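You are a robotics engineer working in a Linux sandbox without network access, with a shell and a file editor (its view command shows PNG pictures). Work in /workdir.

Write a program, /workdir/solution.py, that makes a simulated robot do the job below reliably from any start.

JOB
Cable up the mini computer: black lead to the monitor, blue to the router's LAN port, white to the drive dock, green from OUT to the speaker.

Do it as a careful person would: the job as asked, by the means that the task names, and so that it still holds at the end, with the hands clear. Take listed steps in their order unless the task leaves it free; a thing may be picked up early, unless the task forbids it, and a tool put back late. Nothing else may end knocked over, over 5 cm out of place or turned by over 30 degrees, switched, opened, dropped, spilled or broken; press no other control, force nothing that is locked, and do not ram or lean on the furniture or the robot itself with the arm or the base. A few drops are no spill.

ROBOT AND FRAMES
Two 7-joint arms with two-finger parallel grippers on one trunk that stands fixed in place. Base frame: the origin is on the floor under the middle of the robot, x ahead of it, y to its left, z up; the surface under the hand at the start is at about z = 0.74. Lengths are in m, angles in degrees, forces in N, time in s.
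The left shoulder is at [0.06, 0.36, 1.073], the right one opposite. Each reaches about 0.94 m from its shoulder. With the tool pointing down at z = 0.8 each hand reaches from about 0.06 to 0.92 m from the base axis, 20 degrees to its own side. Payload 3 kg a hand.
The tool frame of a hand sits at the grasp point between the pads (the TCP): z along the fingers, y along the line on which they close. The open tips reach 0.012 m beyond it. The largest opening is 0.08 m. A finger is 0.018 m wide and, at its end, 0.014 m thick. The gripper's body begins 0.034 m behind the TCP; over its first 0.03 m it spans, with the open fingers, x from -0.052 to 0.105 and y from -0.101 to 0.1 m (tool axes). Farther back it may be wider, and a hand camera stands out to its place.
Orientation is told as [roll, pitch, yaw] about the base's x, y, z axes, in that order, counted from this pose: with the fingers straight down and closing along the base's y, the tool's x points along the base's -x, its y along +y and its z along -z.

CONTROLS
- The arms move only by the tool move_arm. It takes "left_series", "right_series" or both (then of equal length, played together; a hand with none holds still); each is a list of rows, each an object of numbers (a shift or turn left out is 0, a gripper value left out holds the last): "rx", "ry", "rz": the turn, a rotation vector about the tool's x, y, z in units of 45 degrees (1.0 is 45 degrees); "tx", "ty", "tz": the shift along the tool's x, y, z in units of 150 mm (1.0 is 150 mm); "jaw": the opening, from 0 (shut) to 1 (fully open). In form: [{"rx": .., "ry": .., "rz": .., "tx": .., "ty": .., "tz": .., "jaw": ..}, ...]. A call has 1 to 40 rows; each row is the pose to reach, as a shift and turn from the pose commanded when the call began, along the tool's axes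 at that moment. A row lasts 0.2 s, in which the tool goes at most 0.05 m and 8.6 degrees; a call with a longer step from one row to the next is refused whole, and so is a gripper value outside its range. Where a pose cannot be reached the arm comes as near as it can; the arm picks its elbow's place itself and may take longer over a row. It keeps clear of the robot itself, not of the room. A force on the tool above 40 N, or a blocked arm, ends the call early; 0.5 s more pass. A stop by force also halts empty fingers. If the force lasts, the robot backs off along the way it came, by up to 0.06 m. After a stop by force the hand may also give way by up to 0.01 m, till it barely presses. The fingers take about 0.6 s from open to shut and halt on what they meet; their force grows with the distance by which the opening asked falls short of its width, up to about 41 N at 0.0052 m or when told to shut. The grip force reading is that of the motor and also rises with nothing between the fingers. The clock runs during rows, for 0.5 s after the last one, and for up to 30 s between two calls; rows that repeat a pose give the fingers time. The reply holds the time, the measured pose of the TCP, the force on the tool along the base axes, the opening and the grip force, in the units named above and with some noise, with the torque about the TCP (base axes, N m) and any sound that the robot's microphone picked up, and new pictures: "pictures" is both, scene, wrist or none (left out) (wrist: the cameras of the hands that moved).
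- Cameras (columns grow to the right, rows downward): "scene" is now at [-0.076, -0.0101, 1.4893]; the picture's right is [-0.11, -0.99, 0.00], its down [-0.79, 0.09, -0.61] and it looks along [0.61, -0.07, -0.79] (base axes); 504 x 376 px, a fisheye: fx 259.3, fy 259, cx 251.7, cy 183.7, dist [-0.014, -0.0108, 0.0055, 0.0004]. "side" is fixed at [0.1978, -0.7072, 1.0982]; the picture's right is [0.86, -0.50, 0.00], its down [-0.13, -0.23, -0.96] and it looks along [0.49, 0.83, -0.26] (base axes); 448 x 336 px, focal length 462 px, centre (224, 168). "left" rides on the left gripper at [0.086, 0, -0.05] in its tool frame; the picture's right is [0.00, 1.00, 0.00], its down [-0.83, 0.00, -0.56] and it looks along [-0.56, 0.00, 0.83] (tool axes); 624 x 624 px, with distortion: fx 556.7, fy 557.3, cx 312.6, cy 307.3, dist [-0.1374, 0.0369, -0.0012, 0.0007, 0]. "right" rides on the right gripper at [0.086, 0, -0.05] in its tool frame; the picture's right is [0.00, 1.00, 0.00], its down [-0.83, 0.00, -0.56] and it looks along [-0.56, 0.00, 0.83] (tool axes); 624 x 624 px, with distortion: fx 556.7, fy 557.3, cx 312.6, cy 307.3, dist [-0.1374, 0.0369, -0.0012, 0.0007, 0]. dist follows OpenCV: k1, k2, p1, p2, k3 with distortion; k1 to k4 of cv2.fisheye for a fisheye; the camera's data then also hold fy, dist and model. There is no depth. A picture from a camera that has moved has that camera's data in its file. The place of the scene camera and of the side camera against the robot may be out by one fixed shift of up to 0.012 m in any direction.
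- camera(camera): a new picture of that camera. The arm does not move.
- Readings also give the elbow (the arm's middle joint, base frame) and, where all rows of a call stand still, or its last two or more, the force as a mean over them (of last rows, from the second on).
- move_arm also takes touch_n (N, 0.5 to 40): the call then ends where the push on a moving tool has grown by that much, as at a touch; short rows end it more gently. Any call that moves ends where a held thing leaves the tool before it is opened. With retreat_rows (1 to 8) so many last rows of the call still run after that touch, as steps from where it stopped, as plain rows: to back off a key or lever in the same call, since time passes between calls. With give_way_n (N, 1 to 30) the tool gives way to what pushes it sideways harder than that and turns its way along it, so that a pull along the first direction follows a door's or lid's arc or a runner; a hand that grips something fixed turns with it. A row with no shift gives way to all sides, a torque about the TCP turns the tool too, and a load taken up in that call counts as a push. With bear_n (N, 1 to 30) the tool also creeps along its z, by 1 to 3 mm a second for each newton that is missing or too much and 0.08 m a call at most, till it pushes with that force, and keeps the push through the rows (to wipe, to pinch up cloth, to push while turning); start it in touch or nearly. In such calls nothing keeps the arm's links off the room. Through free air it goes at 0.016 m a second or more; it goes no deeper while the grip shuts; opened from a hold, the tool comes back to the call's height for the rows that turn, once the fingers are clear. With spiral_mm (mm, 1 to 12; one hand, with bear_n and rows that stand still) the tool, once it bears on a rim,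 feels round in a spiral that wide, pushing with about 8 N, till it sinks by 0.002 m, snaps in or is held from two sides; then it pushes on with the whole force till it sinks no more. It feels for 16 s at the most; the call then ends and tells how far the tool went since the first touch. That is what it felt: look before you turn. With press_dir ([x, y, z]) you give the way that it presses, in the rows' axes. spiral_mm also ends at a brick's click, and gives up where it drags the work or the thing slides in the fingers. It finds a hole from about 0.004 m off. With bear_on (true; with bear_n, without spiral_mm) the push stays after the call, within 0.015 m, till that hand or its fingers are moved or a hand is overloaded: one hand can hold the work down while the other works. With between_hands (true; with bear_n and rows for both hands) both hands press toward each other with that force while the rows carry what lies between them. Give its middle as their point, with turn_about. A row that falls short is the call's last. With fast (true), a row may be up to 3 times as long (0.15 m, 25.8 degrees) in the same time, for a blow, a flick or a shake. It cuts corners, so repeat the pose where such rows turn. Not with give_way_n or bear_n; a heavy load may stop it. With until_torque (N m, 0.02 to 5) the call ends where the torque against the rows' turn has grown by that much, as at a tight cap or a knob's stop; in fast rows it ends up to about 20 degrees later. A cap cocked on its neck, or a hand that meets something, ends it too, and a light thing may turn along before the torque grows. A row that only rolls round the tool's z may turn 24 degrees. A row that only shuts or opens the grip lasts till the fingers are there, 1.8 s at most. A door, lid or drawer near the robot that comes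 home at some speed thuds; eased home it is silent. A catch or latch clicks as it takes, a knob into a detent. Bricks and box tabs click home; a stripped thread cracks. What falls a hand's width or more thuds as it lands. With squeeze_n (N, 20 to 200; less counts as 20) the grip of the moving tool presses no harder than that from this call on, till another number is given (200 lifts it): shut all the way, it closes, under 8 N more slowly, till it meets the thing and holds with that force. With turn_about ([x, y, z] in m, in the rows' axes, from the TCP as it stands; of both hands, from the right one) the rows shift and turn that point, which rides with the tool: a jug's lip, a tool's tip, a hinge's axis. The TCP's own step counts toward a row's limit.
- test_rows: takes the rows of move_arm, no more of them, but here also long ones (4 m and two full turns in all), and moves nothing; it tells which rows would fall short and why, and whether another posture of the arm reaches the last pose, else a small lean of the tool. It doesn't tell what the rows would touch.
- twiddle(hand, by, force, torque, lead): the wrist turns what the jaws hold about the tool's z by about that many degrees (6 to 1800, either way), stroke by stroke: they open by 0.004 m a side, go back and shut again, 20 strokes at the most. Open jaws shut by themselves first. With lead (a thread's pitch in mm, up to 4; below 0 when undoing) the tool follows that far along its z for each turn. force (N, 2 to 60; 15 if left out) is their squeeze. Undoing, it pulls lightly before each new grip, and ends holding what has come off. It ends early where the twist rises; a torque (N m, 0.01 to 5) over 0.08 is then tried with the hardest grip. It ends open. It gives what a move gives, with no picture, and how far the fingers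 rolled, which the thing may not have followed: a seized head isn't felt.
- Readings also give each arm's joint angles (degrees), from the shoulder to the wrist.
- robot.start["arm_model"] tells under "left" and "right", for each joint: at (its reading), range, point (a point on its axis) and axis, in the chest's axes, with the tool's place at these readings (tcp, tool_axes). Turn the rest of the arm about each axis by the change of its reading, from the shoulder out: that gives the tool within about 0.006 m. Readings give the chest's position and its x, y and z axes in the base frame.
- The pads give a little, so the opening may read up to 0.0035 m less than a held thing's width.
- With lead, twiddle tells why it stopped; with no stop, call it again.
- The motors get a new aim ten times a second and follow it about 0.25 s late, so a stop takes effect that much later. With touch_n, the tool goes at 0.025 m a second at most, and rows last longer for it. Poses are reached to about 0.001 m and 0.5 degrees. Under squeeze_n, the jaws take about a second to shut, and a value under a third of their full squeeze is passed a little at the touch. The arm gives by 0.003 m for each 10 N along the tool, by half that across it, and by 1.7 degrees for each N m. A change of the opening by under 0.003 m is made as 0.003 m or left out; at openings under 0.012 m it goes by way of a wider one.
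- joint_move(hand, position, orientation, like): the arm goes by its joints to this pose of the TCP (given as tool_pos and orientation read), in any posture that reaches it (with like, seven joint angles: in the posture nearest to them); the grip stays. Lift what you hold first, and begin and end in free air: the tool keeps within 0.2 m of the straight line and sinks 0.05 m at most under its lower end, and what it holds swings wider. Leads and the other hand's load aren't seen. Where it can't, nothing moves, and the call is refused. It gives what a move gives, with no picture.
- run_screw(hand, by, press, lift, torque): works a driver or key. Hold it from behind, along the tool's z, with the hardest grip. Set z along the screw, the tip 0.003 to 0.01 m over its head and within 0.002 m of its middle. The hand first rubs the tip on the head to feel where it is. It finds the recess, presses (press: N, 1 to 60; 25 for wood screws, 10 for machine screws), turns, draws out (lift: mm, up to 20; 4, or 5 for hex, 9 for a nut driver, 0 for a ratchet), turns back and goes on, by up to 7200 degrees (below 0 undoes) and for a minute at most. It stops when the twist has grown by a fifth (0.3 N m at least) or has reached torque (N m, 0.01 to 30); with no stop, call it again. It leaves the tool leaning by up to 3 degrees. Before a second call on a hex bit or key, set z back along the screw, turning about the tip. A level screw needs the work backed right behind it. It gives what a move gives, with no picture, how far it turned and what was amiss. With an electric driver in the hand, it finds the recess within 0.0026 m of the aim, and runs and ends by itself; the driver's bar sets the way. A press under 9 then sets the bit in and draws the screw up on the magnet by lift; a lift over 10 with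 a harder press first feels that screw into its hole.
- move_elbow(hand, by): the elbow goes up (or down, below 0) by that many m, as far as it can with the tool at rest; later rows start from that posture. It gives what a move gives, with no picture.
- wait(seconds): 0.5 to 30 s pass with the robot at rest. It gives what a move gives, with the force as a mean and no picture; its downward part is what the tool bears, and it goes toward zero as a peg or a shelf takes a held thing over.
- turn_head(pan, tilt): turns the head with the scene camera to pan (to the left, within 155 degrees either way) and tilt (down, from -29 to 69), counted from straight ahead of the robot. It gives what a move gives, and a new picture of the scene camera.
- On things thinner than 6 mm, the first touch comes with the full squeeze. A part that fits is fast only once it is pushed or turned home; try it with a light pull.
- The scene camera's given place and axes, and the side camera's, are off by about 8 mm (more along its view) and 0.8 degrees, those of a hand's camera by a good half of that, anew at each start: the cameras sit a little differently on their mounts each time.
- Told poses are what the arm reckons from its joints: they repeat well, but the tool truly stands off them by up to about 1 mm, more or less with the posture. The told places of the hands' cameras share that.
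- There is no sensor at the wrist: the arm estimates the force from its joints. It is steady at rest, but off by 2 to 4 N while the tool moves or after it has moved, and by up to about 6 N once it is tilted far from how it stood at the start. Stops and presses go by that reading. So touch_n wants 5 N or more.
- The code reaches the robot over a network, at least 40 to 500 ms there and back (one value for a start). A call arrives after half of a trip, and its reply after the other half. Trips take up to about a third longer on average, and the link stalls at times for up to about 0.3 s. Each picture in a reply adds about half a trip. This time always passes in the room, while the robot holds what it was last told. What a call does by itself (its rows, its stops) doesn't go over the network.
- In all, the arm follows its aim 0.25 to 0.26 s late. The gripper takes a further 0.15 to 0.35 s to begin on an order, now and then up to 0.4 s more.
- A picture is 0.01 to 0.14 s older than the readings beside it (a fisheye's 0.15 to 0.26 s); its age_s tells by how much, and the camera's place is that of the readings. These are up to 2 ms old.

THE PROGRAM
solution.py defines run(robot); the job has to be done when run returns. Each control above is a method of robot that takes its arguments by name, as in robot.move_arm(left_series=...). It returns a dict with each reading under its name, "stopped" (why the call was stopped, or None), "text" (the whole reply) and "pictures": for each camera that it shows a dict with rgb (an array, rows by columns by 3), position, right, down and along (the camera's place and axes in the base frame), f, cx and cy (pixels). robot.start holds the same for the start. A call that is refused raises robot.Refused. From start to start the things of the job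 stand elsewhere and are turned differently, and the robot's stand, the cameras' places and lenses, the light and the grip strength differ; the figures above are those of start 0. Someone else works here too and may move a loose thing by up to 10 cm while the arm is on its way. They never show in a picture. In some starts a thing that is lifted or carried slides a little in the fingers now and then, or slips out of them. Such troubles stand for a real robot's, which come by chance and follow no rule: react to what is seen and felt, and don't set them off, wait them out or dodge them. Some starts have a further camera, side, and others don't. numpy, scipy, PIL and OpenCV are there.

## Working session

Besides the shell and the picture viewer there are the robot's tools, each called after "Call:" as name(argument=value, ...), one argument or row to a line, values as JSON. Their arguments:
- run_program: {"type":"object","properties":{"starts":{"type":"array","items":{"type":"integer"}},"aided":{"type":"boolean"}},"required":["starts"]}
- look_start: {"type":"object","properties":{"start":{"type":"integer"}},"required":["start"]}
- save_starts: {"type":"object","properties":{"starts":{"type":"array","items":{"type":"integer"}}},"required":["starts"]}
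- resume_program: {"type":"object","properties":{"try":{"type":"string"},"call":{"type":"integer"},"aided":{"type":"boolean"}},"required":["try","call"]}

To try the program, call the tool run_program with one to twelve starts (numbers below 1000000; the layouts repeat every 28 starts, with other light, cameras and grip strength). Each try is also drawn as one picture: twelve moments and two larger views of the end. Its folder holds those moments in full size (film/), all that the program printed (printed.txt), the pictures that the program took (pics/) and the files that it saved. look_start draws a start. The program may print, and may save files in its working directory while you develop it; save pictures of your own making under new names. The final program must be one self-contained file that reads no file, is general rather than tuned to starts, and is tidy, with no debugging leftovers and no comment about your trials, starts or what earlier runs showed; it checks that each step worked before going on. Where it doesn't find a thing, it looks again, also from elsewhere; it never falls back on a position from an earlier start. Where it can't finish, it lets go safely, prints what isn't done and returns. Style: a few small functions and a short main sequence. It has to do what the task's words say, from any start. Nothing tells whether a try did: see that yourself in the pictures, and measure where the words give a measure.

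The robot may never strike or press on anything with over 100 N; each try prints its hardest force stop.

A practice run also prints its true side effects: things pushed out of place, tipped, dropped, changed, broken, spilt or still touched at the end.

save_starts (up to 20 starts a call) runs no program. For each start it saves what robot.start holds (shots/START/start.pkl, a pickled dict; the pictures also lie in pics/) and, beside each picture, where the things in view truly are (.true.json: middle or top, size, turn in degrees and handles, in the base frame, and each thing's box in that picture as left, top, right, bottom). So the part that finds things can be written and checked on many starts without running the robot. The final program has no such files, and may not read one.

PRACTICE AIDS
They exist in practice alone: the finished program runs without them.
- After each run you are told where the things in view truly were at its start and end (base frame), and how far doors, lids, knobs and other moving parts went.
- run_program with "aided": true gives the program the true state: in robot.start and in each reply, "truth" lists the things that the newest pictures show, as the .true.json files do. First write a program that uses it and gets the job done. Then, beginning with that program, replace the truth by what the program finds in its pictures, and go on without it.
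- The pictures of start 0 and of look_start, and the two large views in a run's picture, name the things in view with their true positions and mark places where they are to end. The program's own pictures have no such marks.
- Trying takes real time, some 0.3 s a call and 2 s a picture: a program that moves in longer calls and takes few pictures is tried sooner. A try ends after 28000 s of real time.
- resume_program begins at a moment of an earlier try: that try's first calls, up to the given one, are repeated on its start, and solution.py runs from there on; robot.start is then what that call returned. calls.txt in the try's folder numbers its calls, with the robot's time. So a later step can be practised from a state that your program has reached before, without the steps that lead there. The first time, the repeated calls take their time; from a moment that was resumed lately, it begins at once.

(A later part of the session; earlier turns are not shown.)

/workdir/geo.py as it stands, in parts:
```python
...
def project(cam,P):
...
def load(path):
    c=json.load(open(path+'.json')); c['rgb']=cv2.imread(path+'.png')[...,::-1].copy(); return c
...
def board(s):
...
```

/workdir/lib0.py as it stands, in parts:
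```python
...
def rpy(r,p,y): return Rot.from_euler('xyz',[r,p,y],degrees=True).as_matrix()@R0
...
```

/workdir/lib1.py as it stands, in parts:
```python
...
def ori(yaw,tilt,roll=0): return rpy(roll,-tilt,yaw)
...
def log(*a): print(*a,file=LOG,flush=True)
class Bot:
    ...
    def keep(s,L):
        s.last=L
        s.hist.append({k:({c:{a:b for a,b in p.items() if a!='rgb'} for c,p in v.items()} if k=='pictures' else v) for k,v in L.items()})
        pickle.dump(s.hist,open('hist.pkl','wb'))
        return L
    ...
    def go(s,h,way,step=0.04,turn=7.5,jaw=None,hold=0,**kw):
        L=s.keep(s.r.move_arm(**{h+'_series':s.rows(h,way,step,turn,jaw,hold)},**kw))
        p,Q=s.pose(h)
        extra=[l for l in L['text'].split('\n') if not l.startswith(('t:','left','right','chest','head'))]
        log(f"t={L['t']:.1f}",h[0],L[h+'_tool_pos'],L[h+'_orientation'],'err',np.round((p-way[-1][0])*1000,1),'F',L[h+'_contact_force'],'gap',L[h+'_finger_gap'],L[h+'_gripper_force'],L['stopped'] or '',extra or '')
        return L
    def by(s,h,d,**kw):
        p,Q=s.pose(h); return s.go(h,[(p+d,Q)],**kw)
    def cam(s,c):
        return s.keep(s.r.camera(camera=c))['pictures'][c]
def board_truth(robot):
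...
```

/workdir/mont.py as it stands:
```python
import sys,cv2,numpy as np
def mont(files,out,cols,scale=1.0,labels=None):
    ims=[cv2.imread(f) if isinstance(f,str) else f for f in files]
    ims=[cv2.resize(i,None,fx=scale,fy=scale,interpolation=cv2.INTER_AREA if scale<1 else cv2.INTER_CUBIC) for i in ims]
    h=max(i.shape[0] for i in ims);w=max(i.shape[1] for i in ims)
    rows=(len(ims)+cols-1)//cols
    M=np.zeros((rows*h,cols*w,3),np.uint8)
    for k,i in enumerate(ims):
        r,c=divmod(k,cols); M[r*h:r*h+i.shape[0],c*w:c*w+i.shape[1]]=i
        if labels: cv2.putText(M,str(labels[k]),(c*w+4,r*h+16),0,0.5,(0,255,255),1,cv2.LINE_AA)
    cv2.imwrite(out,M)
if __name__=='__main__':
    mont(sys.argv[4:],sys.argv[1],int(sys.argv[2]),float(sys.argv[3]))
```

```bash
cd /workdir; cut -c1-330 runs/006_start0/log.txt; ls runs/006_start0/pics/*.png | xargs -n1 basename | tr '\n' ' '; python3 mont.py v/a.png 3 0.8 $(ls runs/006_start0/pics/*{left,side}.png | grep -v 000_ )
```

```text
t=1.8 r [0.4498, -0.4, 1.0995] [0.2, -0.1, 0.0] err [-0.2  0.  -0.5] F [2.0, -0.3, 0.6] gap 0.0799 0.1  
t=4.9 l [0.6439, 0.0866, 0.8597] [0.3, -14.9, -92.1] err [-0.4  0.  -0.4] F [-0.7, -0.2, 0.0] gap 0.0338 0.1  
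t=5.9 l [0.6444, 0.0865, 0.791] [-0.4, -15.0, -91.4] err [ 0.1 -0.1  0.9] F [0.4, 0.0, 0.0] gap 0.0338 0.1  
t=7.1 l [0.6448, 0.0867, 0.7734] [-0.5, -14.8, -91.9] err [0.5 0.1 9.3] F [-4.9, 0.2, 19.8] gap 0.0346 2.7  
t=8.0 l [0.6471, 0.0871, 0.7734] [-0.8, -15.0, -91.8] err [ 2.8  0.5 13.3] F [0.2, 1.0, 4.6] gap 0.0338 1.1 stopped in row 2 (left hand): the force on the tool passed its limit at 48 N (the readings are from after the stop); the commanded pose is now the measured one ['stops so far: 1, the hardest at 48 N', 'stopped in row 2 (le
t=9.1 l [0.6487, 0.0878, 0.7722] [-0.2, -14.8, -91.6] err [ 4.4  1.2 12.1] F [-0.1, -0.2, 0.1] gap 0.0014 6.7 stopped in row 1 (left hand): the force on the tool passed its limit at 40 N (the readings are from after the stop); the commanded pose is now the measured one ['stops so far: 2, the hardest at 48 N', 'stopped in row 1 (
t=10.2 l [0.6476, 0.088, 0.8016] [-0.2, -14.8, -91.6] err [-1.1  0.2 -0.6] F [-0.5, -0.5, -0.8] gap 0.0079 0.0  ['stops so far: 2, the hardest at 48 N']
t=13.7 l [0.6868, 0.308, 0.7923] [-0.1, -15.1, -1.7] err [ 0.3  0.  -0.2] F [0.0, 0.9, 0.0] gap 0.0079 0.0  ['stops so far: 2, the hardest at 48 N']
t=14.9 l [0.7063, 0.307, 0.7872] [0.0, -15.1, -1.8] err [-0.1 -0.3 -0.3] F [-1.4, 0.6, -0.3] gap 0.0079 0.1  ['stops so far: 2, the hardest at 48 N']
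t=16.3 l [0.7232, 0.3063, 0.7875] [0.0, -15.1, -1.8] err [-0.2 -0.5 -0. ] F [-0.4, 1.4, -0.1] gap 0.0079 0.0  ['stops so far: 2, the hardest at 48 N']
t=17.4 l [0.7234, 0.3071, 0.7876] [0.0, -15.1, -1.8] err [-0.   0.3  0.1] F [-0.2, 1.2, 0.1] gap 0.0079 0.0  ['stops so far: 2, the hardest at 48 N']
t=18.6 l [0.7251, 0.3069, 0.7878] [0.0, -15.1, -1.8] err [ 0.7 -0.2  0.2] F [-0.4, 1.4, -0.1] gap 0.0079 0.2  ['stops so far: 2, the hardest at 48 N']
t=19.8 l [0.7259, 0.3067, 0.7875] [0.0, -15.1, -1.8] err [-0.2 -0.2 -0.3] F [-0.2, 1.6, -0.1] gap 0.0079 0.0  ['stops so far: 2, the hardest at 48 N']
t=20.9 l [0.7269, 0.3066, 0.7875] [0.0, -15.1, -1.8] err [ 0.  -0.1  0. ] F [-0.3, 1.2, -0.3] gap 0.0079 0.1  ['stops so far: 2, the hardest at 48 N']
t=22.1 l [0.7278, 0.3064, 0.7874] [0.0, -15.1, -1.8] err [-0.1 -0.2 -0.1] F [0.2, 1.1, -0.4] gap 0.0079 0.1  ['stops so far: 2, the hardest at 48 N']
t=23.2 l [0.7289, 0.3063, 0.7874] [0.0, -15.1, -1.8] err [ 0.1 -0.1  0. ] F [0.2, 1.0, -0.5] gap 0.0079 0.1  ['stops so far: 2, the hardest at 48 N']
t=24.4 l [0.7297, 0.3063, 0.7876] [0.0, -15.1, -1.8] err [-0.2  0.   0.2] F [0.0, 1.1, -0.6] gap 0.0079 0.1  ['stops so far: 2, the hardest at 48 N']
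t=25.6 l [0.7308, 0.3071, 0.7872] [0.0, -15.1, -1.8] err [ 0.1  0.8 -0.4] F [-0.1, 0.6, -0.9] gap 0.0079 0.0  ['stops so far: 2, the hardest at 48 N']
t=26.7 l [0.7319, 0.307, 0.7873] [0.0, -15.1, -1.8] err [ 0.1 -0.1  0.1] F [-0.2, 0.3, -0.9] gap 0.0079 0.0  ['stops so far: 2, the hardest at 48 N']
t=27.9 l [0.7328, 0.3072, 0.7874] [0.0, -15.1, -1.8] err [-0.1  0.2  0.1] F [-0.1, 0.4, -0.7] gap 0.0079 0.1  ['stops so far: 2, the hardest at 48 N']
t=29.0 l [0.7339, 0.3068, 0.7873] [0.0, -15.1, -1.8] err [ 0.1 -0.4 -0.1] F [-0.4, 0.6, -0.6] gap 0.0079 0.1  ['stops so far: 2, the hardest at 48 N']
t=30.2 l [0.7347, 0.3069, 0.7875] [0.0, -15.1, -1.8] err [-0.2  0.1  0.2] F [-0.7, 0.5, -1.0] gap 0.0079 0.2  ['stops so far: 2, the hardest at 48 N']
t=31.3 l [0.7358, 0.3065, 0.7874] [0.0, -15.1, -1.8] err [ 0.1 -0.4 -0.1] F [-0.6, 0.4, -0.9] gap 0.0079 0.2  ['stops so far: 2, the hardest at 48 N']
t=32.5 l [0.7368, 0.3065, 0.7873] [0.0, -15.1, -1.8] err [ 0.   0.  -0.1] F [-0.6, 0.1, -0.9] gap 0.0079 0.1  ['stops so far: 2, the hardest at 48 N']
t=33.6 l [0.7387, 0.3066, 0.7871] [0.0, -15.1, -1.8] err [ 0.9  0.1 -0.2] F [-0.1, 0.0, -0.6] gap 0.0079 0.1  ['stops so far: 2, the hardest at 48 N']
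t=34.8 l [0.7396, 0.3062, 0.7872] [0.0, -15.1, -1.8] err [-0.1 -0.4  0.1] F [0.1, -0.1, -0.6] gap 0.0079 0.0  ['stops so far: 2, the hardest at 48 N']
t=35.9 l [0.7407, 0.3061, 0.7871] [0.0, -15.1, -1.8] err [ 0.1 -0.1 -0.1] F [0.1, -0.1, -0.9] gap 0.0079 0.1  ['stops so far: 2, the hardest at 48 N']
t=37.1 l [0.7416, 0.306, 0.7871] [0.0, -15.1, -1.8] err [-0.1 -0.1  0. ] F [-0.1, 0.0, -0.9] gap 0.0079 0.1  ['stops so far: 2, the hardest at 48 N']
t=38.2 l [0.7426, 0.3059, 0.7872] [0.0, -15.1, -1.8] err [ 0.  -0.1  0.1] F [0.2, -0.4, -0.8] gap 0.0079 0.1  ['stops so far: 2, the hardest at 48 N']
t=39.4 l [0.7436, 0.3068, 0.787] [0.0, -15.1, -1.8] err [ 0.   0.9 -0.2] F [0.3, -0.7, -0.4] gap 0.0079 0.0  ['stops so far: 2, the hardest at 48 N']
t=40.5 l [0.7438, 0.3066, 0.7867] [0.0, -15.0, -1.8] err [-0.8 -0.2 -0.3] F [-2.4, -0.6, -0.5] gap 0.0079 0.1  ['stops so far: 2, the hardest at 48 N']
000_left.png 000_right.png 000_scene.png 000_side.png 003_left.png 006_left.png 006_scene.png 007_left.png 008_left.png 008_scene.png 009_left.png 009_scene.png 010_left.png 012_left.png 037_left.png 038_side.png 
```

View /workdir/v/a.png

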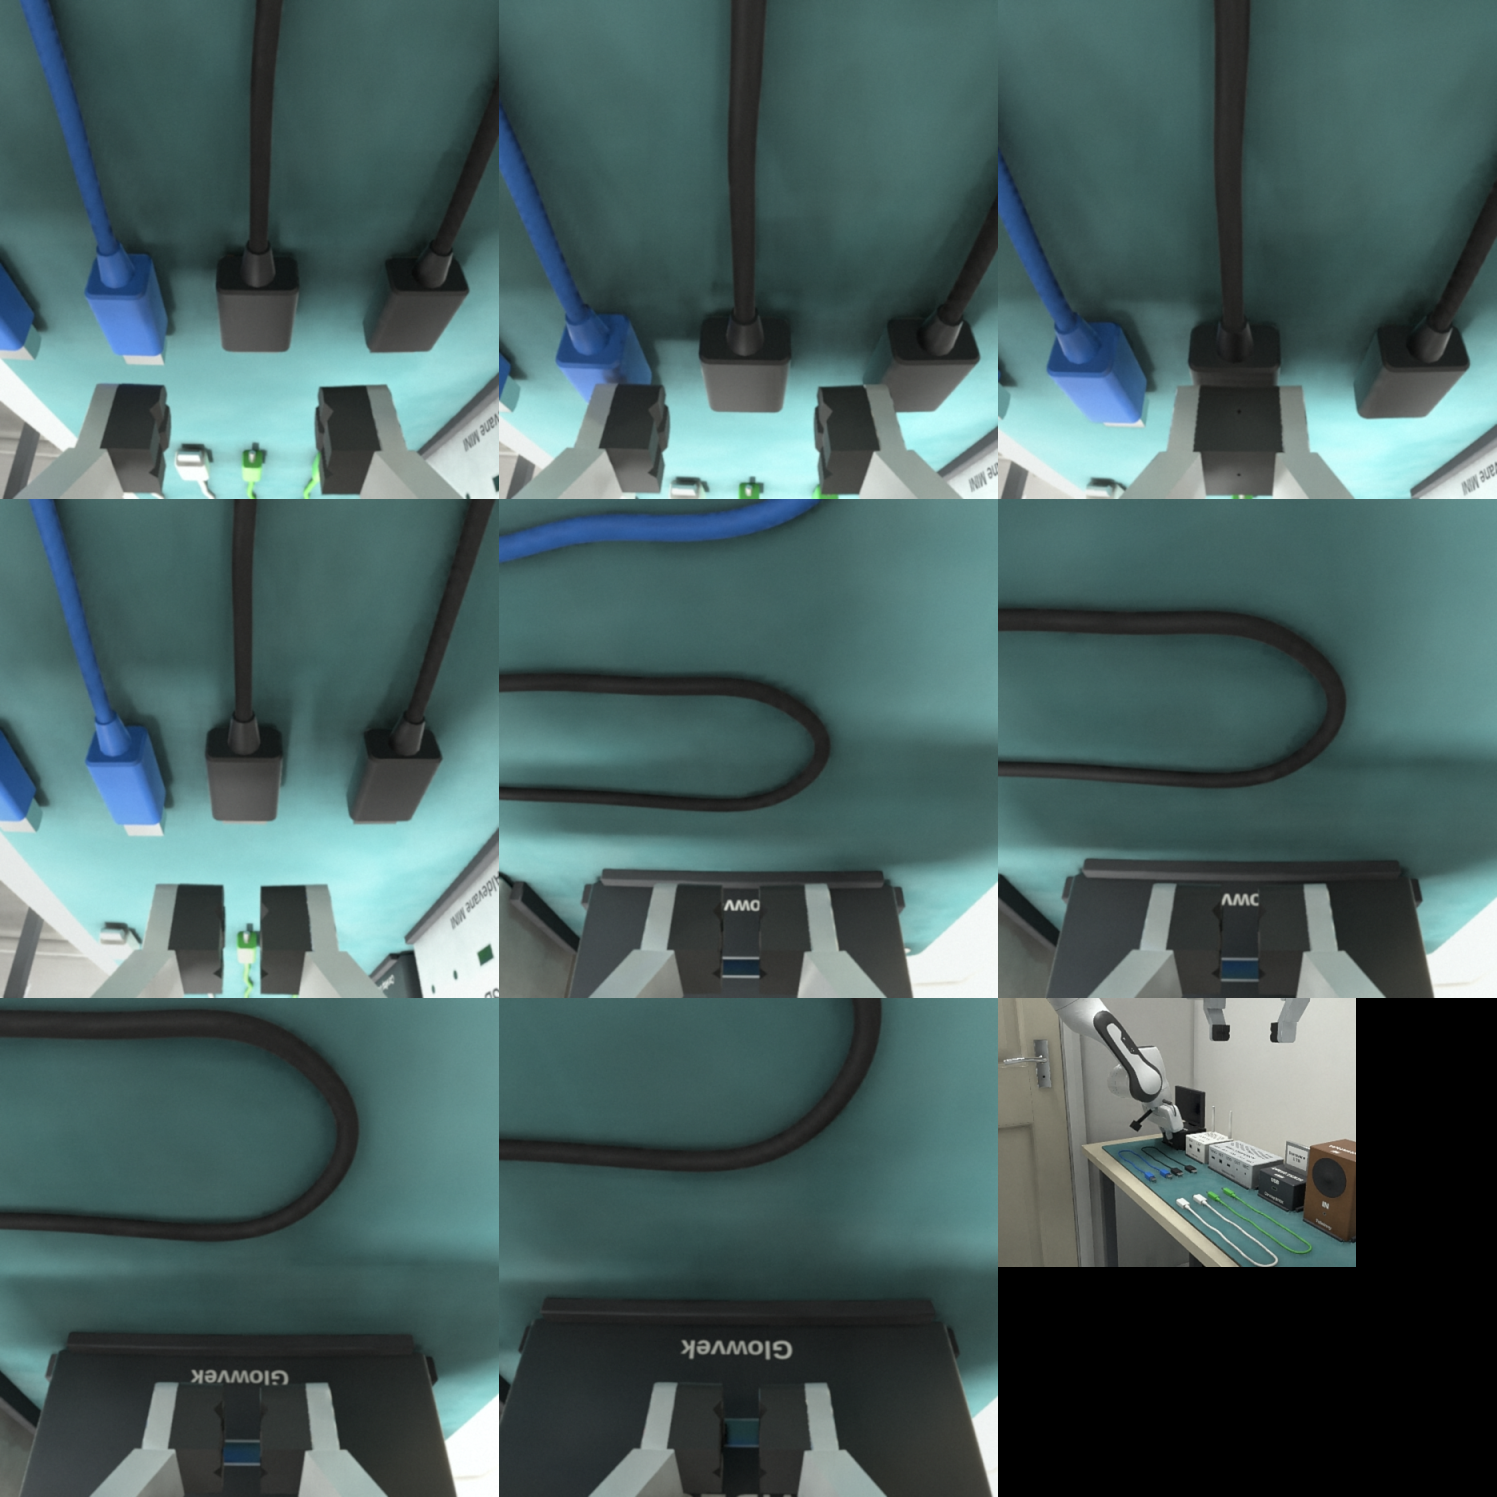

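```bash
cd /workdir; python3 - <<'E'
s=open('lib1.py').read()
s=s.replace("        s.last=L\n","        s.last={**s.last,**L}\n")
s=s.replace("not l.startswith(('t:','left','right','chest','head'))]","not l.startswith(('t:','left','right','chest','head','stop'))]")
s=s.replace("L['stopped'] or ''","(L['stopped'] or '')[:150]")
open('lib1.py','w').write(s)
E
cat > e3.py <<'E'
def run(robot):
    b=Bot(robot)
    B,yaw=board_truth(robot)
    ex=B(1,0,0)-B(0,0,0); ey=B(0,1,0)-B(0,0,0)
    h='left'
    b.go('right',[([0.45,-0.4,1.1],ori(0,0))])
    Q=Rot.from_rotvec(-ey*np.radians(3)).as_matrix()@ori(yaw-90,15)
    g=B(0.0172,0.081+0.0065+0.001,0.752)
    zt=0.746+0.012*np.cos(np.radians(15))+0.006*np.sin(np.radians(15))+0.002
    p=g-Q[:,2]*(zt-0.752)/np.cos(np.radians(15))
    b.go(h,[(p+[0,0,0.1],Q)],jaw=0.023)
    b.go(h,[(p+[0,0,0.02],Q)],step=0.02,hold=1)
    b.go(h,[(p+[0,0,0.015],Q)],hold=1,pictures='wrist')
    b.go(h,[(p,Q)],step=0.004,hold=1,touch_n=6,pictures='wrist')
    b.go(h,[(p,Q)],jaw=0,pictures='wrist')
    b.by(h,[-0.01,0,0.03],step=0.015,pictures='wrist')
    off=Q.T@(g-p)   # grip point in tool
    Q2=ori(yaw,15)
    port=B(0.1173,0.312+0.0013,0.7794)
    nose=0.027
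    pre=port-ex*(nose+0.02)-Q2@off
    b.go(h,[(B(0.0,0.2,0.80),ori(yaw-45,15)),(pre-ex*0.02+[0,0,0.005],Q2)],step=0.02,pictures='wrist')
    b.cam('side')
    b.go(h,[(pre,Q2)],hold=2,pictures='wrist')
    b.go(h,[(pre+ex*0.017,Q2)],hold=2,step=0.01)
    b.go(h,[(pre+ex*0.017,Q2)],hold=2,pictures='wrist')
    for i in range(24):
        L=b.by(h,ex*0.001,hold=2)
        if -np.dot(L[h+'_contact_force'],ex)>25: break
    b.cam(h); b.cam('side')
    for i in range(14):
        L=b.by(h,-ex*0.001,hold=2)
        if np.dot(L[h+'_contact_force'],ex)>4: break
    b.cam(h)
E
cat lib1.py e3.py > solution.py
```

```text
(no output)
```

Call:
run_program(
  starts=[0],
  aided=true,
)

```text
start 0: the program ran to its end; ended at 56 s after 47 calls; force stops 0; side effects: cab black lead b is still touched; picture: runs/007_start0/film.png
truly, at the start (base frame, m): black lead middle [0.673, 0.22, 0.749]; black plug middle [0.689, 0.075, 0.752], turned 178.0 degrees; black plug middle [0.647, 0.076, 0.752], turned 178.0 degrees; blue lead middle [0.597, 0.222, 0.749]; blue plug middle [0.613, 0.075, 0.753], turned 178.0 degrees; blue plug middle [0.571, 0.077, 0.753], turned 178.0 degrees; white lead middle [0.582, -0.227, 0.748]; white plug middle [0.608, -0.084, 0.751], turned -2.0 degrees; white plug middle [0.566, -0.082, 0.751], turned -2.0 degrees; green lead middle [0.658, -0.23, 0.748]; green plug middle [0.684, -0.084, 0.751], turned -2.0 degrees; green plug middle [0.642, -0.082, 0.751], turned -2.0 degrees; speaker middle [0.786, -0.304, 0.821], turned -92.0 degrees; drive dock middle [0.79, -0.174, 0.807], turned -92.0 degrees; small monitor middle [0.805, 0.303, 0.837], turned -92.0 degrees; door lever middle [0.389, 0.572, 1.021], turned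 to -0.0 degrees (shut 0.0, open 40.0)
truly, at the end (base frame, m): black lead middle [0.674, 0.265, 0.755]; black plug middle [0.69, 0.076, 0.752], turned 180.0 degrees; black plug middle [0.747, 0.305, 0.78], turned -92.0 degrees; blue lead middle [0.597, 0.222, 0.749]; blue plug middle [0.612, 0.075, 0.753], turned 177.0 degrees; blue plug middle [0.572, 0.077, 0.753], turned 178.0 degrees; white lead middle [0.582, -0.227, 0.748]; white plug middle [0.609, -0.084, 0.751], turned -2.0 degrees; white plug middle [0.567, -0.082, 0.751], turned -2.0 degrees; green lead middle [0.658, -0.23, 0.748]; green plug middle [0.685, -0.084, 0.751], turned -2.0 degrees; green plug middle [0.643, -0.082, 0.751], turned -2.0 degrees; small monitor middle [0.807, 0.303, 0.837], turned -92.0 degrees; router middle [0.802, 0.153, 0.816], turned -92.0 degrees; teal job board middle [0.708, -0.006, 0.766], turned -92.0 degrees; mini computer middle [0.796, -0.009, 0.777], turned -92.0 degrees
truly, parts that move: door lever turns from 0 (shut) to 40 (open) degrees: -0 at the start, -0 to -0 on the way, -0 at the end
```

```bash
cd /workdir; d=$(ls -d runs/* | tail -1); cut -c1-250 $d/log.txt; python3 mont.py v/a.png 4 0.75 $(ls $d/pics/*{left,side}.png | grep -v 000_ )
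```

```text
t=1.8 r [0.4503, -0.4, 1.0997] [0.2, -0.1, 0.0] err [ 0.3  0.  -0.3] F [1.5, -0.1, 0.7] gap 0.0799 0.1  
t=4.9 l [0.6469, 0.0871, 0.8618] [3.3, -14.8, -92.6] err [-0.2  0.3  0.7] F [-0.8, 0.1, 0.1] gap 0.0227 0.1  
t=6.7 l [0.6471, 0.0864, 0.7809] [2.7, -14.9, -92.7] err [ 0.  -0.4 -0.2] F [-0.4, -1.1, -1.1] gap 0.0227 0.1  
t=7.6 l [0.6469, 0.0868, 0.7754] [3.2, -15.4, -92.4] err [-0.2  0.  -0.7] F [0.3, 0.0, -0.5] gap 0.0227 0.0  
t=9.2 l [0.6474, 0.0875, 0.7618] [3.3, -14.9, -92.8] err [0.3 0.7 0.7] F [0.1, 0.5, -0.7] gap 0.0227 0.1  
t=10.5 l [0.6472, 0.0863, 0.7613] [3.3, -14.9, -92.8] err [ 0.1 -0.5  0.2] F [0.4, 0.7, 0.3] gap 0.0191 41.2  
t=11.7 l [0.6363, 0.0865, 0.7904] [3.1, -14.9, -92.3] err [-0.9  0.2 -0.9] F [-1.5, -0.2, -1.0] gap 0.0191 41.2  
t=15.1 l [0.6867, 0.3069, 0.7939] [0.0, -15.0, -2.2] err [ 1.5 -1.1  0.4] F [-1.2, -0.8, -1.1] gap 0.0191 41.0  
t=16.3 l [0.7047, 0.3081, 0.7888] [0.0, -14.9, -1.7] err [-0.5  0.7  0.3] F [-0.2, 0.5, -0.6] gap 0.0191 40.4  
t=17.7 l [0.7225, 0.3068, 0.788] [0.0, -14.9, -1.7] err [ 0.3 -0.  -0.5] F [-0.3, 0.4, -0.3] gap 0.0191 41.2  
t=18.9 l [0.7225, 0.3068, 0.7894] [0.0, -14.9, -1.7] err [ 0.3 -0.   0.9] F [-0.1, 0.1, -0.5] gap 0.0191 41.2  
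t=20.1 l [0.7233, 0.3067, 0.789] [0.0, -14.9, -1.6] err [-0.2 -0.1 -0.4] F [0.2, 0.3, -0.1] gap 0.0191 41.1  
t=21.2 l [0.7245, 0.3066, 0.7891] [0.0, -14.9, -1.7] err [ 0.2 -0.1  0.1] F [0.1, 0.2, -0.4] gap 0.0191 41.1  
t=22.4 l [0.7253, 0.3065, 0.7894] [0.0, -15.0, -1.7] err [-0.2 -0.1  0.3] F [0.0, -0.1, 0.8] gap 0.0191 41.3  
t=23.5 l [0.7259, 0.3064, 0.7895] [0.0, -14.9, -1.6] err [-0.4 -0.1  0.1] F [-1.6, 0.3, 0.3] gap 0.0191 40.7  
t=24.7 l [0.7264, 0.3062, 0.7896] [0.0, -14.9, -1.7] err [-0.5 -0.2  0.1] F [-2.5, 0.0, 0.3] gap 0.0191 41.2  
t=25.9 l [0.7276, 0.3061, 0.7895] [0.0, -14.8, -1.8] err [ 0.2 -0.1 -0.1] F [-4.7, -1.1, 0.6] gap 0.0191 40.9  
t=27.1 l [0.728, 0.3059, 0.7894] [0.0, -14.9, -1.8] err [-0.6 -0.2 -0.1] F [-6.8, -1.0, 2.5] gap 0.0191 41.0  
t=28.2 l [0.728, 0.3059, 0.7894] [0.0, -14.9, -1.7] err [-1.  0.  0.] F [-8.0, -0.6, 2.9] gap 0.0191 41.2  
t=29.4 l [0.7279, 0.3058, 0.7894] [0.0, -14.8, -1.7] err [-1.1 -0.1  0. ] F [-11.0, -0.5, 3.8] gap 0.0191 40.9  
t=30.5 l [0.7287, 0.3057, 0.7895] [0.1, -14.7, -1.7] err [-0.2 -0.1  0.1] F [-12.3, -0.1, 4.1] gap 0.0191 41.2  
t=31.7 l [0.7288, 0.3056, 0.7895] [0.1, -14.6, -1.7] err [-0.9 -0.1  0. ] F [-17.0, 0.3, 5.4] gap 0.0191 41.3  
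t=32.8 l [0.729, 0.3055, 0.7895] [0.2, -14.6, -1.7] err [-0.8 -0.1  0. ] F [-19.8, 0.5, 6.1] gap 0.0191 41.4  
t=34.0 l [0.729, 0.3055, 0.7895] [0.2, -14.6, -1.8] err [-1.  0.  0.] F [-19.6, 0.5, 6.0] gap 0.0191 41.4  
t=35.1 l [0.7292, 0.3055, 0.7895] [0.2, -14.5, -1.8] err [-0.8  0.   0. ] F [-23.3, -0.6, 6.9] gap 0.0191 40.9  
t=36.3 l [0.735, 0.3055, 0.7887] [0.1, -14.9, -1.9] err [ 4.8  0.  -0.8] F [-7.8, -0.1, 0.8] gap 0.0191 41.3  ['heard: snap']
t=37.4 l [0.7353, 0.3055, 0.7887] [0.1, -14.9, -1.9] err [-0.7  0.   0. ] F [-10.0, -0.1, 1.9] gap 0.0191 40.8  
t=38.6 l [0.7354, 0.3055, 0.7888] [0.1, -14.8, -1.9] err [-0.9  0.   0.1] F [-12.9, 0.1, 2.7] gap 0.0191 41.1  
t=39.7 l [0.7355, 0.3055, 0.7888] [0.1, -14.6, -1.8] err [-0.9  0.   0. ] F [-15.8, 0.5, 3.7] gap 0.0191 41.7  
t=40.9 l [0.7359, 0.3055, 0.789] [0.1, -14.5, -1.8] err [-0.6  0.   0.2] F [-18.7, 0.8, 4.6] gap 0.0191 41.3  
t=42.0 l [0.736, 0.3055, 0.789] [0.1, -14.4, -1.8] err [-0.9  0.   0. ] F [-21.5, 1.1, 5.4] gap 0.0191 41.5  
t=43.2 l [0.7361, 0.3056, 0.789] [0.0, -14.3, -1.9] err [-0.9  0.1  0. ] F [-24.9, -0.1, 6.2] gap 0.0191 41.0  
t=44.4 l [0.7362, 0.3056, 0.7891] [0.0, -14.2, -1.9] err [-0.9  0.   0.1] F [-28.1, 0.1, 6.9] gap 0.0191 41.1  
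t=45.7 l [0.7363, 0.3056, 0.789] [0.0, -14.3, -1.9] err [ 1.1 -0.  -0.1] F [-24.7, -0.2, 6.2] gap 0.0191 41.0  
t=46.8 l [0.7364, 0.3055, 0.789] [0.1, -14.4, -1.8] err [ 1.1 -0.1  0. ] F [-21.4, 1.0, 5.4] gap 0.0191 40.9  
t=48.0 l [0.7363, 0.3054, 0.789] [0.1, -14.5, -1.8] err [ 0.9 -0.1  0. ] F [-18.3, 0.7, 4.5] gap 0.0191 41.1  
t=49.1 l [0.7363, 0.3054, 0.789] [0.1, -14.5, -1.9] err [ 1. -0.  0.] F [-15.3, 0.4, 3.7] gap 0.0191 41.3  
t=50.3 l [0.7363, 0.3054, 0.7889] [0.1, -14.6, -1.9] err [ 1.  -0.  -0.1] F [-12.3, 0.1, 2.7] gap 0.0191 41.1  
t=51.4 l [0.7362, 0.3054, 0.7889] [0.1, -14.8, -1.9] err [ 0.9 -0.   0. ] F [-6.5, -0.6, 1.1] gap 0.0191 40.8  
t=52.6 l [0.7362, 0.3055, 0.7888] [0.1, -14.9, -1.9] err [ 1.   0.1 -0.1] F [-3.5, -0.8, 0.2] gap 0.0191 41.1  
t=53.8 l [0.7362, 0.3055, 0.7888] [0.1, -15.0, -1.9] err [ 1. -0.  0.] F [-0.5, -1.7, -0.7] gap 0.0191 41.0  
t=54.9 l [0.7361, 0.3055, 0.7888] [0.1, -15.1, -1.9] err [ 0.9 -0.   0. ] F [2.6, -1.9, -1.5] gap 0.0191 40.9  
t=56.1 l [0.736, 0.3056, 0.7887] [0.0, -15.2, -1.9] err [ 0.9  0.1 -0.1] F [5.6, -1.9, -2.3] gap 0.0191 40.6  
```

View /workdir/v/a.png

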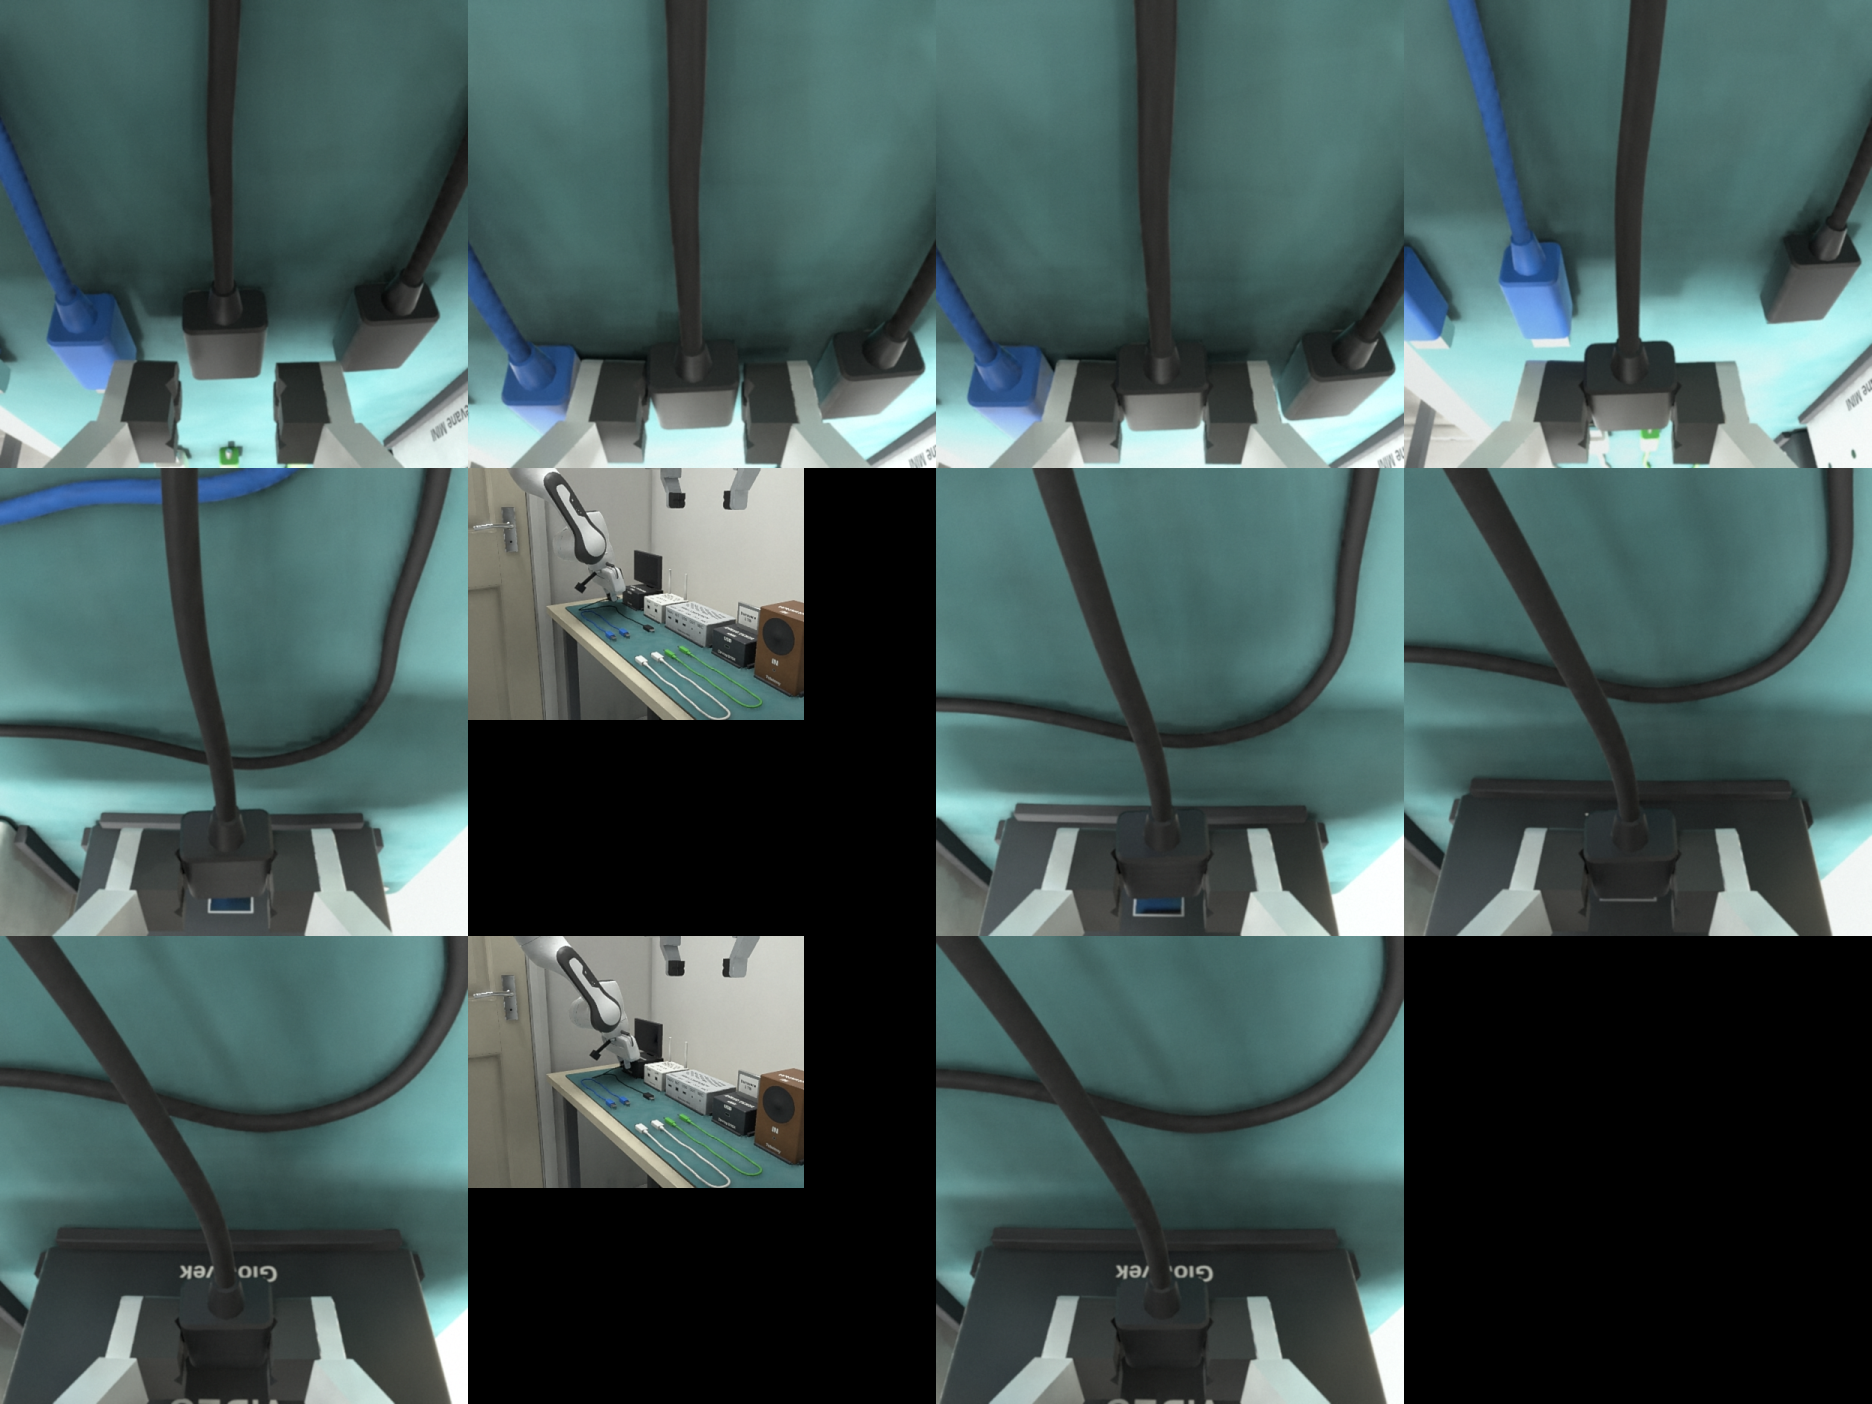

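```bash
cd /workdir; cat > t6.py <<'E'
from geo import *
from lib0 import rpy
from scipy.spatial.transform import Rotation as Rot
np.set_printoptions(precision=2,suppress=True,linewidth=160)
H=pickle.load(open('runs/007_start0/hist.pkl','rb'))
for L in H:
    c=L['pictures'].get('left')
    if c and 'left_tool_pos' in L:
        Q=rpy(*L['left_orientation']); p=np.array(L['left_tool_pos'])
        print(1000*Q.T@(c['position']-p),100*Q.T@c['along'],100*Q.T@c['right'],c['age_s'])
print([ (k,v) for k,v in H[26].items() if not k.startswith(('left','right','text'))], [list(L) for L in H if 'left_tool_pos' not in L][:1])
print([ [(k,v) for k,v in L.items() if not k.startswith(('left','right','text','chest'))] for L in H if 'snap' in L['text']])
# colours
for s in range(0,28,2):
    d=pickle.load(open(f'shots/{s}/start.pkl','rb')); o,yaw,T=board(s); o[2]=0
    Q=Rot.from_euler('z',yaw).as_matrix()
    for h,sg,cols in (('left',1,(('black',0.017,0.758),('blue',-0.017,0.76))),('right',-1,(('green',0.017,0.757),('white',-0.017,0.757)))):
        c=d['pictures'][h]; im=c['rgb'].astype(float)
        def at(x,y,z,pick=None):
            u,v=project(c,o+Q@[x,y,z])[0].astype(int)
            if not(12<u<612 and 12<v<612): return None
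            P=np.log(im[v-10:v+11,u-10:u+11].reshape(-1,3)+8)
            if pick is None: return np.median(P,0)
            k=np.argsort(-np.linalg.norm(P-pick,axis=1))[20:80]
            return np.median(P[k],0)
        m=at(0.038,0.16*sg,0.746)
        if m is None: continue
        out=f'{s:2d} mat {np.exp(m).round()-8} r-g {m[0]-m[1]:.2f} b-g {m[2]-m[1]:.2f}'
        for n,x,z in cols:
            p=at(x,0.085*sg,z,m)
            if p is not None: q=p-m; out+=f' | {n} L {q[1]:.2f} r {q[0]-q[1]:.2f} b {q[2]-q[1]:.2f}'
        print(out)
E
python3 t6.py
```

```text
[ 87.13  -0.57 -50.35] [-56.13   0.02  82.76] [  0.04 100.     0.  ] 0.037
[ 86.83  -0.43 -50.43] [-56.13  -0.15  82.76] [ -0.11 100.     0.1 ] 0.022
[ 87.18  -0.35 -50.31] [-56.12  -0.11  82.76] [ -0.06 100.     0.1 ] 0.017
[ 86.96  -0.37 -50.34] [-56.1   -0.06  82.78] [ -0.08 100.     0.02] 0.013
[ 86.71   0.48 -50.36] [-56.13   0.18  82.76] [  0.02 100.    -0.22] 0.042
[ 86.67   0.63 -50.17] [-56.24   0.12  82.69] [ -0.03 100.    -0.17] 0.021
[ 86.73   0.63 -49.98] [-56.26   0.16  82.68] [  0.02 100.    -0.18] 0.039
[('stopped', None), ('t', 36.3), ('chest position', [-0.0001, 0.0002, 1.0729]), ('chest axes', [[1.0, 0.0, 0.0002], [0.0, 1.0, 0.0], [-0.0002, 0.0, 1.0]]), ('head pan, tilt', [-6.5, 52.3]), ('heard', 'snap'), ('truth', [{'name': 'black lead', 'centre': [0.674, 0.265, 0.755], 'corners': [[0.69, 0.103, 0.752], [0.69, 0.103, 0.752], [0.687, 0.345, 0.748], [0.617, 0.31, 0.754]], 'top_z': 0.779}, {'name': 'black plug', 'centre': [0.689, 0.075, 0.752], 'size': [0.02, 0.012, 0.039], 'yaw': 179.0, 'tilt': 90, 'foot_top_z': [0.746, 0.758]}, {'name': 'black plug', 'centre': [0.746, 0.305, 0.78], 'size': [0.02, 0.012, 0.039], 'yaw': -92.0, 'tilt': 91, 'foot_top_z': [0.773, 0.786]}, {'name': 'blue lead',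 'centre': [0.597, 0.222, 0.749], 'corners': [[0.613, 0.105, 0.753], [0.614, 0.323, 0.748], [0.587, 0.322, 0.748], [0.572, 0.106, 0.753]], 'top_z': 0.753}, {'name': 'blue plug', 'centre': [0.612, 0.075, 0.753], 'size': [0.015, 0.014, 0.043], 'yaw': 178.0, 'tilt': 90, 'foot_top_z': [0.746, 0.76]}, {'name': 'blue plug', 'centre': [0.571, 0.077, 0.753], 'size': [0.015, 0.014, 0.043], 'yaw': 178.0, 'tilt': 90, 'foot_top_z': [0.746, 0.76]}, {'name': 'white lead', 'centre': [0.582, -0.227, 0.748], 'corners': [[0.59, -0.332, 0.748], [0.607, -0.111, 0.751], [0.565, -0.11, 0.751], [0.562, -0.33, 0.748]], 'top_z': 0.751}, {'name': 'white plug', 'centre': [0.608, -0.084, 0.751], 'size': [0.017, 0.011, 0.039], 'yaw': -2.0, 'tilt': 90, 'foot_top_z': [0.746, 0.757]}, {'name': 'white plug', 'centre': [0.566, -0.082, 0.751], 'size': [0.017, 0.011, 0.039], 'yaw': -2.0, 'tilt': 90, 'foot_top_z': [0.746, 0.757]}, {'name': 'green lead', 'centre': [0.658, -0.23, 0.748], 'corners': [[0.666, -0.334, 0.748], [0.683, -0.114, 0.751], [0.641, -0.112, 0.751], [0.638, -0.332, 0.748]], 'top_z': 0.751}, {'name': 'green plug', 'centre': [0.684, -0.084, 0.751], 'size': [0.011, 0.011, 0.044], 'yaw': -2.0, 'tilt': 90, 'foot_top_z': [0.746, 0.757]}, {'name': 'green plug', 'centre': [0.642, -0.082, 0.751], 'size': [0.011, 0.011, 0.044], 'yaw': -2.0, 'tilt': 90, 'foot_top_z': [0.746, 0.757]}, {'name': 'small monitor', 'centre': [0.806, 0.303, 0.837], 'size': [0.172, 0.1, 0.182], 'yaw': -92.0, 'tilt': 0, 'foot_top_z': [0.746, 0.928]}, {'name': 'router', 'centre': [0.801, 0.153, 0.816], 'size': [0.104, 0.1, 0.14], 'yaw': -92.0, 'tilt': 0, 'foot_top_z': [0.746, 0.886]}, {'name': 'teal job board', 'centre': [0.708, -0.006, 0.766], 'size': [0.84, 0.32, 0.052], 'yaw': -92.0, 'tilt': 0, 'foot_top_z': [0.74, 0.792]},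 {'name': 'mini computer', 'centre': [0.796, -0.009, 0.777], 'size': [0.18, 0.1, 0.062], 'yaw': -92.0, 'tilt': 0, 'foot_top_z': [0.746, 0.808]}]), ('pictures', {})] [['stopped', 'text', 'taken', 'truth', 'pictures']]
[[('stopped', None), ('t', 36.3), ('head pan, tilt', [-6.5, 52.3]), ('heard', 'snap'), ('truth', [{'name': 'black lead', 'centre': [0.674, 0.265, 0.755], 'corners': [[0.69, 0.103, 0.752], [0.69, 0.103, 0.752], [0.687, 0.345, 0.748], [0.617, 0.31, 0.754]], 'top_z': 0.779}, {'name': 'black plug', 'centre': [0.689, 0.075, 0.752], 'size': [0.02, 0.012, 0.039], 'yaw': 179.0, 'tilt': 90, 'foot_top_z': [0.746, 0.758]}, {'name': 'black plug', 'centre': [0.746, 0.305, 0.78], 'size': [0.02, 0.012, 0.039], 'yaw': -92.0, 'tilt': 91, 'foot_top_z': [0.773, 0.786]}, {'name': 'blue lead', 'centre': [0.597, 0.222, 0.749], 'corners': [[0.613, 0.105, 0.753], [0.614, 0.323, 0.748], [0.587, 0.322, 0.748], [0.572, 0.106, 0.753]], 'top_z': 0.753}, {'name': 'blue plug', 'centre': [0.612, 0.075, 0.753], 'size': [0.015, 0.014, 0.043], 'yaw': 178.0, 'tilt': 90, 'foot_top_z': [0.746, 0.76]}, {'name': 'blue plug', 'centre': [0.571, 0.077, 0.753], 'size': [0.015, 0.014, 0.043], 'yaw': 178.0, 'tilt': 90, 'foot_top_z': [0.746, 0.76]}, {'name': 'white lead', 'centre': [0.582, -0.227, 0.748], 'corners': [[0.59, -0.332, 0.748], [0.607, -0.111, 0.751], [0.565, -0.11, 0.751], [0.562, -0.33, 0.748]], 'top_z': 0.751}, {'name': 'white plug', 'centre': [0.608, -0.084, 0.751], 'size': [0.017, 0.011, 0.039], 'yaw': -2.0, 'tilt': 90, 'foot_top_z': [0.746, 0.757]}, {'name': 'white plug', 'centre': [0.566, -0.082, 0.751], 'size': [0.017, 0.011, 0.039], 'yaw': -2.0, 'tilt': 90, 'foot_top_z': [0.746, 0.757]}, {'name': 'green lead', 'centre': [0.658, -0.23, 0.748], 'corners': [[0.666, -0.334, 0.748], [0.683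, -0.114, 0.751], [0.641, -0.112, 0.751], [0.638, -0.332, 0.748]], 'top_z': 0.751}, {'name': 'green plug', 'centre': [0.684, -0.084, 0.751], 'size': [0.011, 0.011, 0.044], 'yaw': -2.0, 'tilt': 90, 'foot_top_z': [0.746, 0.757]}, {'name': 'green plug', 'centre': [0.642, -0.082, 0.751], 'size': [0.011, 0.011, 0.044], 'yaw': -2.0, 'tilt': 90, 'foot_top_z': [0.746, 0.757]}, {'name': 'small monitor', 'centre': [0.806, 0.303, 0.837], 'size': [0.172, 0.1, 0.182], 'yaw': -92.0, 'tilt': 0, 'foot_top_z': [0.746, 0.928]}, {'name': 'router', 'centre': [0.801, 0.153, 0.816], 'size': [0.104, 0.1, 0.14], 'yaw': -92.0, 'tilt': 0, 'foot_top_z': [0.746, 0.886]}, {'name': 'teal job board', 'centre': [0.708, -0.006, 0.766], 'size': [0.84, 0.32, 0.052], 'yaw': -92.0, 'tilt': 0, 'foot_top_z': [0.74, 0.792]}, {'name': 'mini computer', 'centre': [0.796, -0.009, 0.777], 'size': [0.18, 0.1, 0.062], 'yaw': -92.0, 'tilt': 0, 'foot_top_z': [0.746, 0.808]}]), ('pictures', {})]]
 0 mat [115. 167. 166.] r-g -0.35 b-g -0.01
 0 mat [ 87. 132. 135.] r-g -0.39 b-g 0.02 | green L 0.47 r -0.16 b -0.69 | white L 0.63 r 0.38 b -0.02
 2 mat [ 89. 135. 140.] r-g -0.39 b-g 0.03 | black L -0.65 r 0.33 b 0.00 | blue L 0.12 r -0.04 b 0.44
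 2 mat [ 75. 112. 126.] r-g -0.37 b-g 0.11 | green L 0.46 r -0.14 b -0.70 | white L 0.72 r 0.39 b -0.05
 4 mat [ 95. 138. 139.] r-g -0.35 b-g 0.01 | black L -0.84 r 0.35 b -0.01 | blue L -0.54 r 0.06 b 0.01
 4 mat [ 73. 114. 115.] r-g -0.41 b-g 0.01 | green L 0.54 r -0.15 b -0.69 | white L 0.77 r 0.41 b -0.01
 6 mat [ 86. 116. 112.] r-g -0.28 b-g -0.03 | black L -0.69 r 0.35 b -0.02 | blue L -0.01 r -0.17 b 0.50
 6 mat [63. 92. 90.] r-g -0.34 b-g -0.02 | green L 0.61 r -0.15 b -0.70 | white L 0.81 r 0.37 b -0.03
 8 mat [114. 159. 155.] r-g -0.31 b-g -0.02 | black L -0.97 r 0.31 b -0.01 | blue L -0.28 r -0.16 b 0.49
 8 mat [ 91. 134. 136.] r-g -0.36 b-g 0.01 | green L -0.01 r -0.24 b -0.71 | white L 0.62 r 0.36 b -0.01
10 mat [ 86. 123. 127.] r-g -0.33 b-g 0.03 | black L -0.72 r 0.35 b 0.00 | blue L -0.29 r -0.26 b 0.45
10 mat [ 72. 109. 114.] r-g -0.38 b-g 0.04 | green L 0.45 r -0.18 b -0.72 | white L 0.58 r 0.38 b -0.04
12 mat [ 75. 111. 114.] r-g -0.36 b-g 0.02 | black L -0.89 r 0.29 b 0.02 | blue L -0.36 r -0.37 b 0.53
12 mat [ 80. 116. 117.] r-g -0.34 b-g 0.01 | green L 0.46 r -0.15 b -0.68 | white L 0.71 r 0.37 b -0.04
14 mat [ 94. 133. 131.] r-g -0.32 b-g -0.01 | black L -0.93 r 0.28 b 0.02 | blue L -0.36 r -0.35 b 0.53
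14 mat [ 98. 145. 142.] r-g -0.37 b-g -0.02 | green L 0.47 r -0.15 b -0.72 | white L 0.54 r 0.37 b 0.02
16 mat [100. 143. 143.] r-g -0.34 b-g 0.00 | black L -0.80 r 0.35 b 0.00 | blue L -1.03 r 0.04 b 0.00
16 mat [ 72. 111. 114.] r-g -0.40 b-g 0.02 | green L 0.02 r -0.22 b -0.66 | white L 0.65 r 0.38 b -0.04
18 mat [ 93. 123. 120.] r-g -0.26 b-g -0.02 | black L -1.21 r 0.26 b 0.02 | blue L -0.49 r -0.41 b 0.55
18 mat [ 98. 131. 125.] r-g -0.27 b-g -0.04
20 mat [ 88. 130. 130.] r-g -0.36 b-g 0.00 | black L -0.73 r 0.34 b 0.01 | blue L 0.01 r -0.20 b 0.50
20 mat [ 87. 127. 122.] r-g -0.35 b-g -0.04 | green L 0.45 r -0.18 b -0.75 | white L 0.64 r 0.38 b -0.02
22 mat [ 75. 108. 109.] r-g -0.33 b-g 0.01 | black L -0.66 r 0.34 b -0.01 | blue L 0.11 r -0.10 b 0.46
22 mat [ 82. 126. 127.] r-g -0.40 b-g 0.01 | green L 0.45 r -0.15 b -0.71 | white L 0.67 r 0.40 b -0.01
24 mat [ 87. 125. 131.] r-g -0.34 b-g 0.04 | black L -0.83 r 0.35 b -0.01 | blue L -0.70 r 0.11 b 0.01
24 mat [55. 82. 84.] r-g -0.36 b-g 0.02 | green L 0.54 r -0.16 b -0.72 | white L 0.81 r 0.39 b -0.04
26 mat [55. 76. 77.] r-g -0.29 b-g 0.01 | black L -0.56 r 0.33 b -0.01 | blue L 0.19 r -0.10 b 0.47
26 mat [ 78. 120. 127.] r-g -0.40 b-g 0.05 | green L 0.55 r -0.15 b -0.69 | white L 0.72 r 0.40 b -0.05
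```

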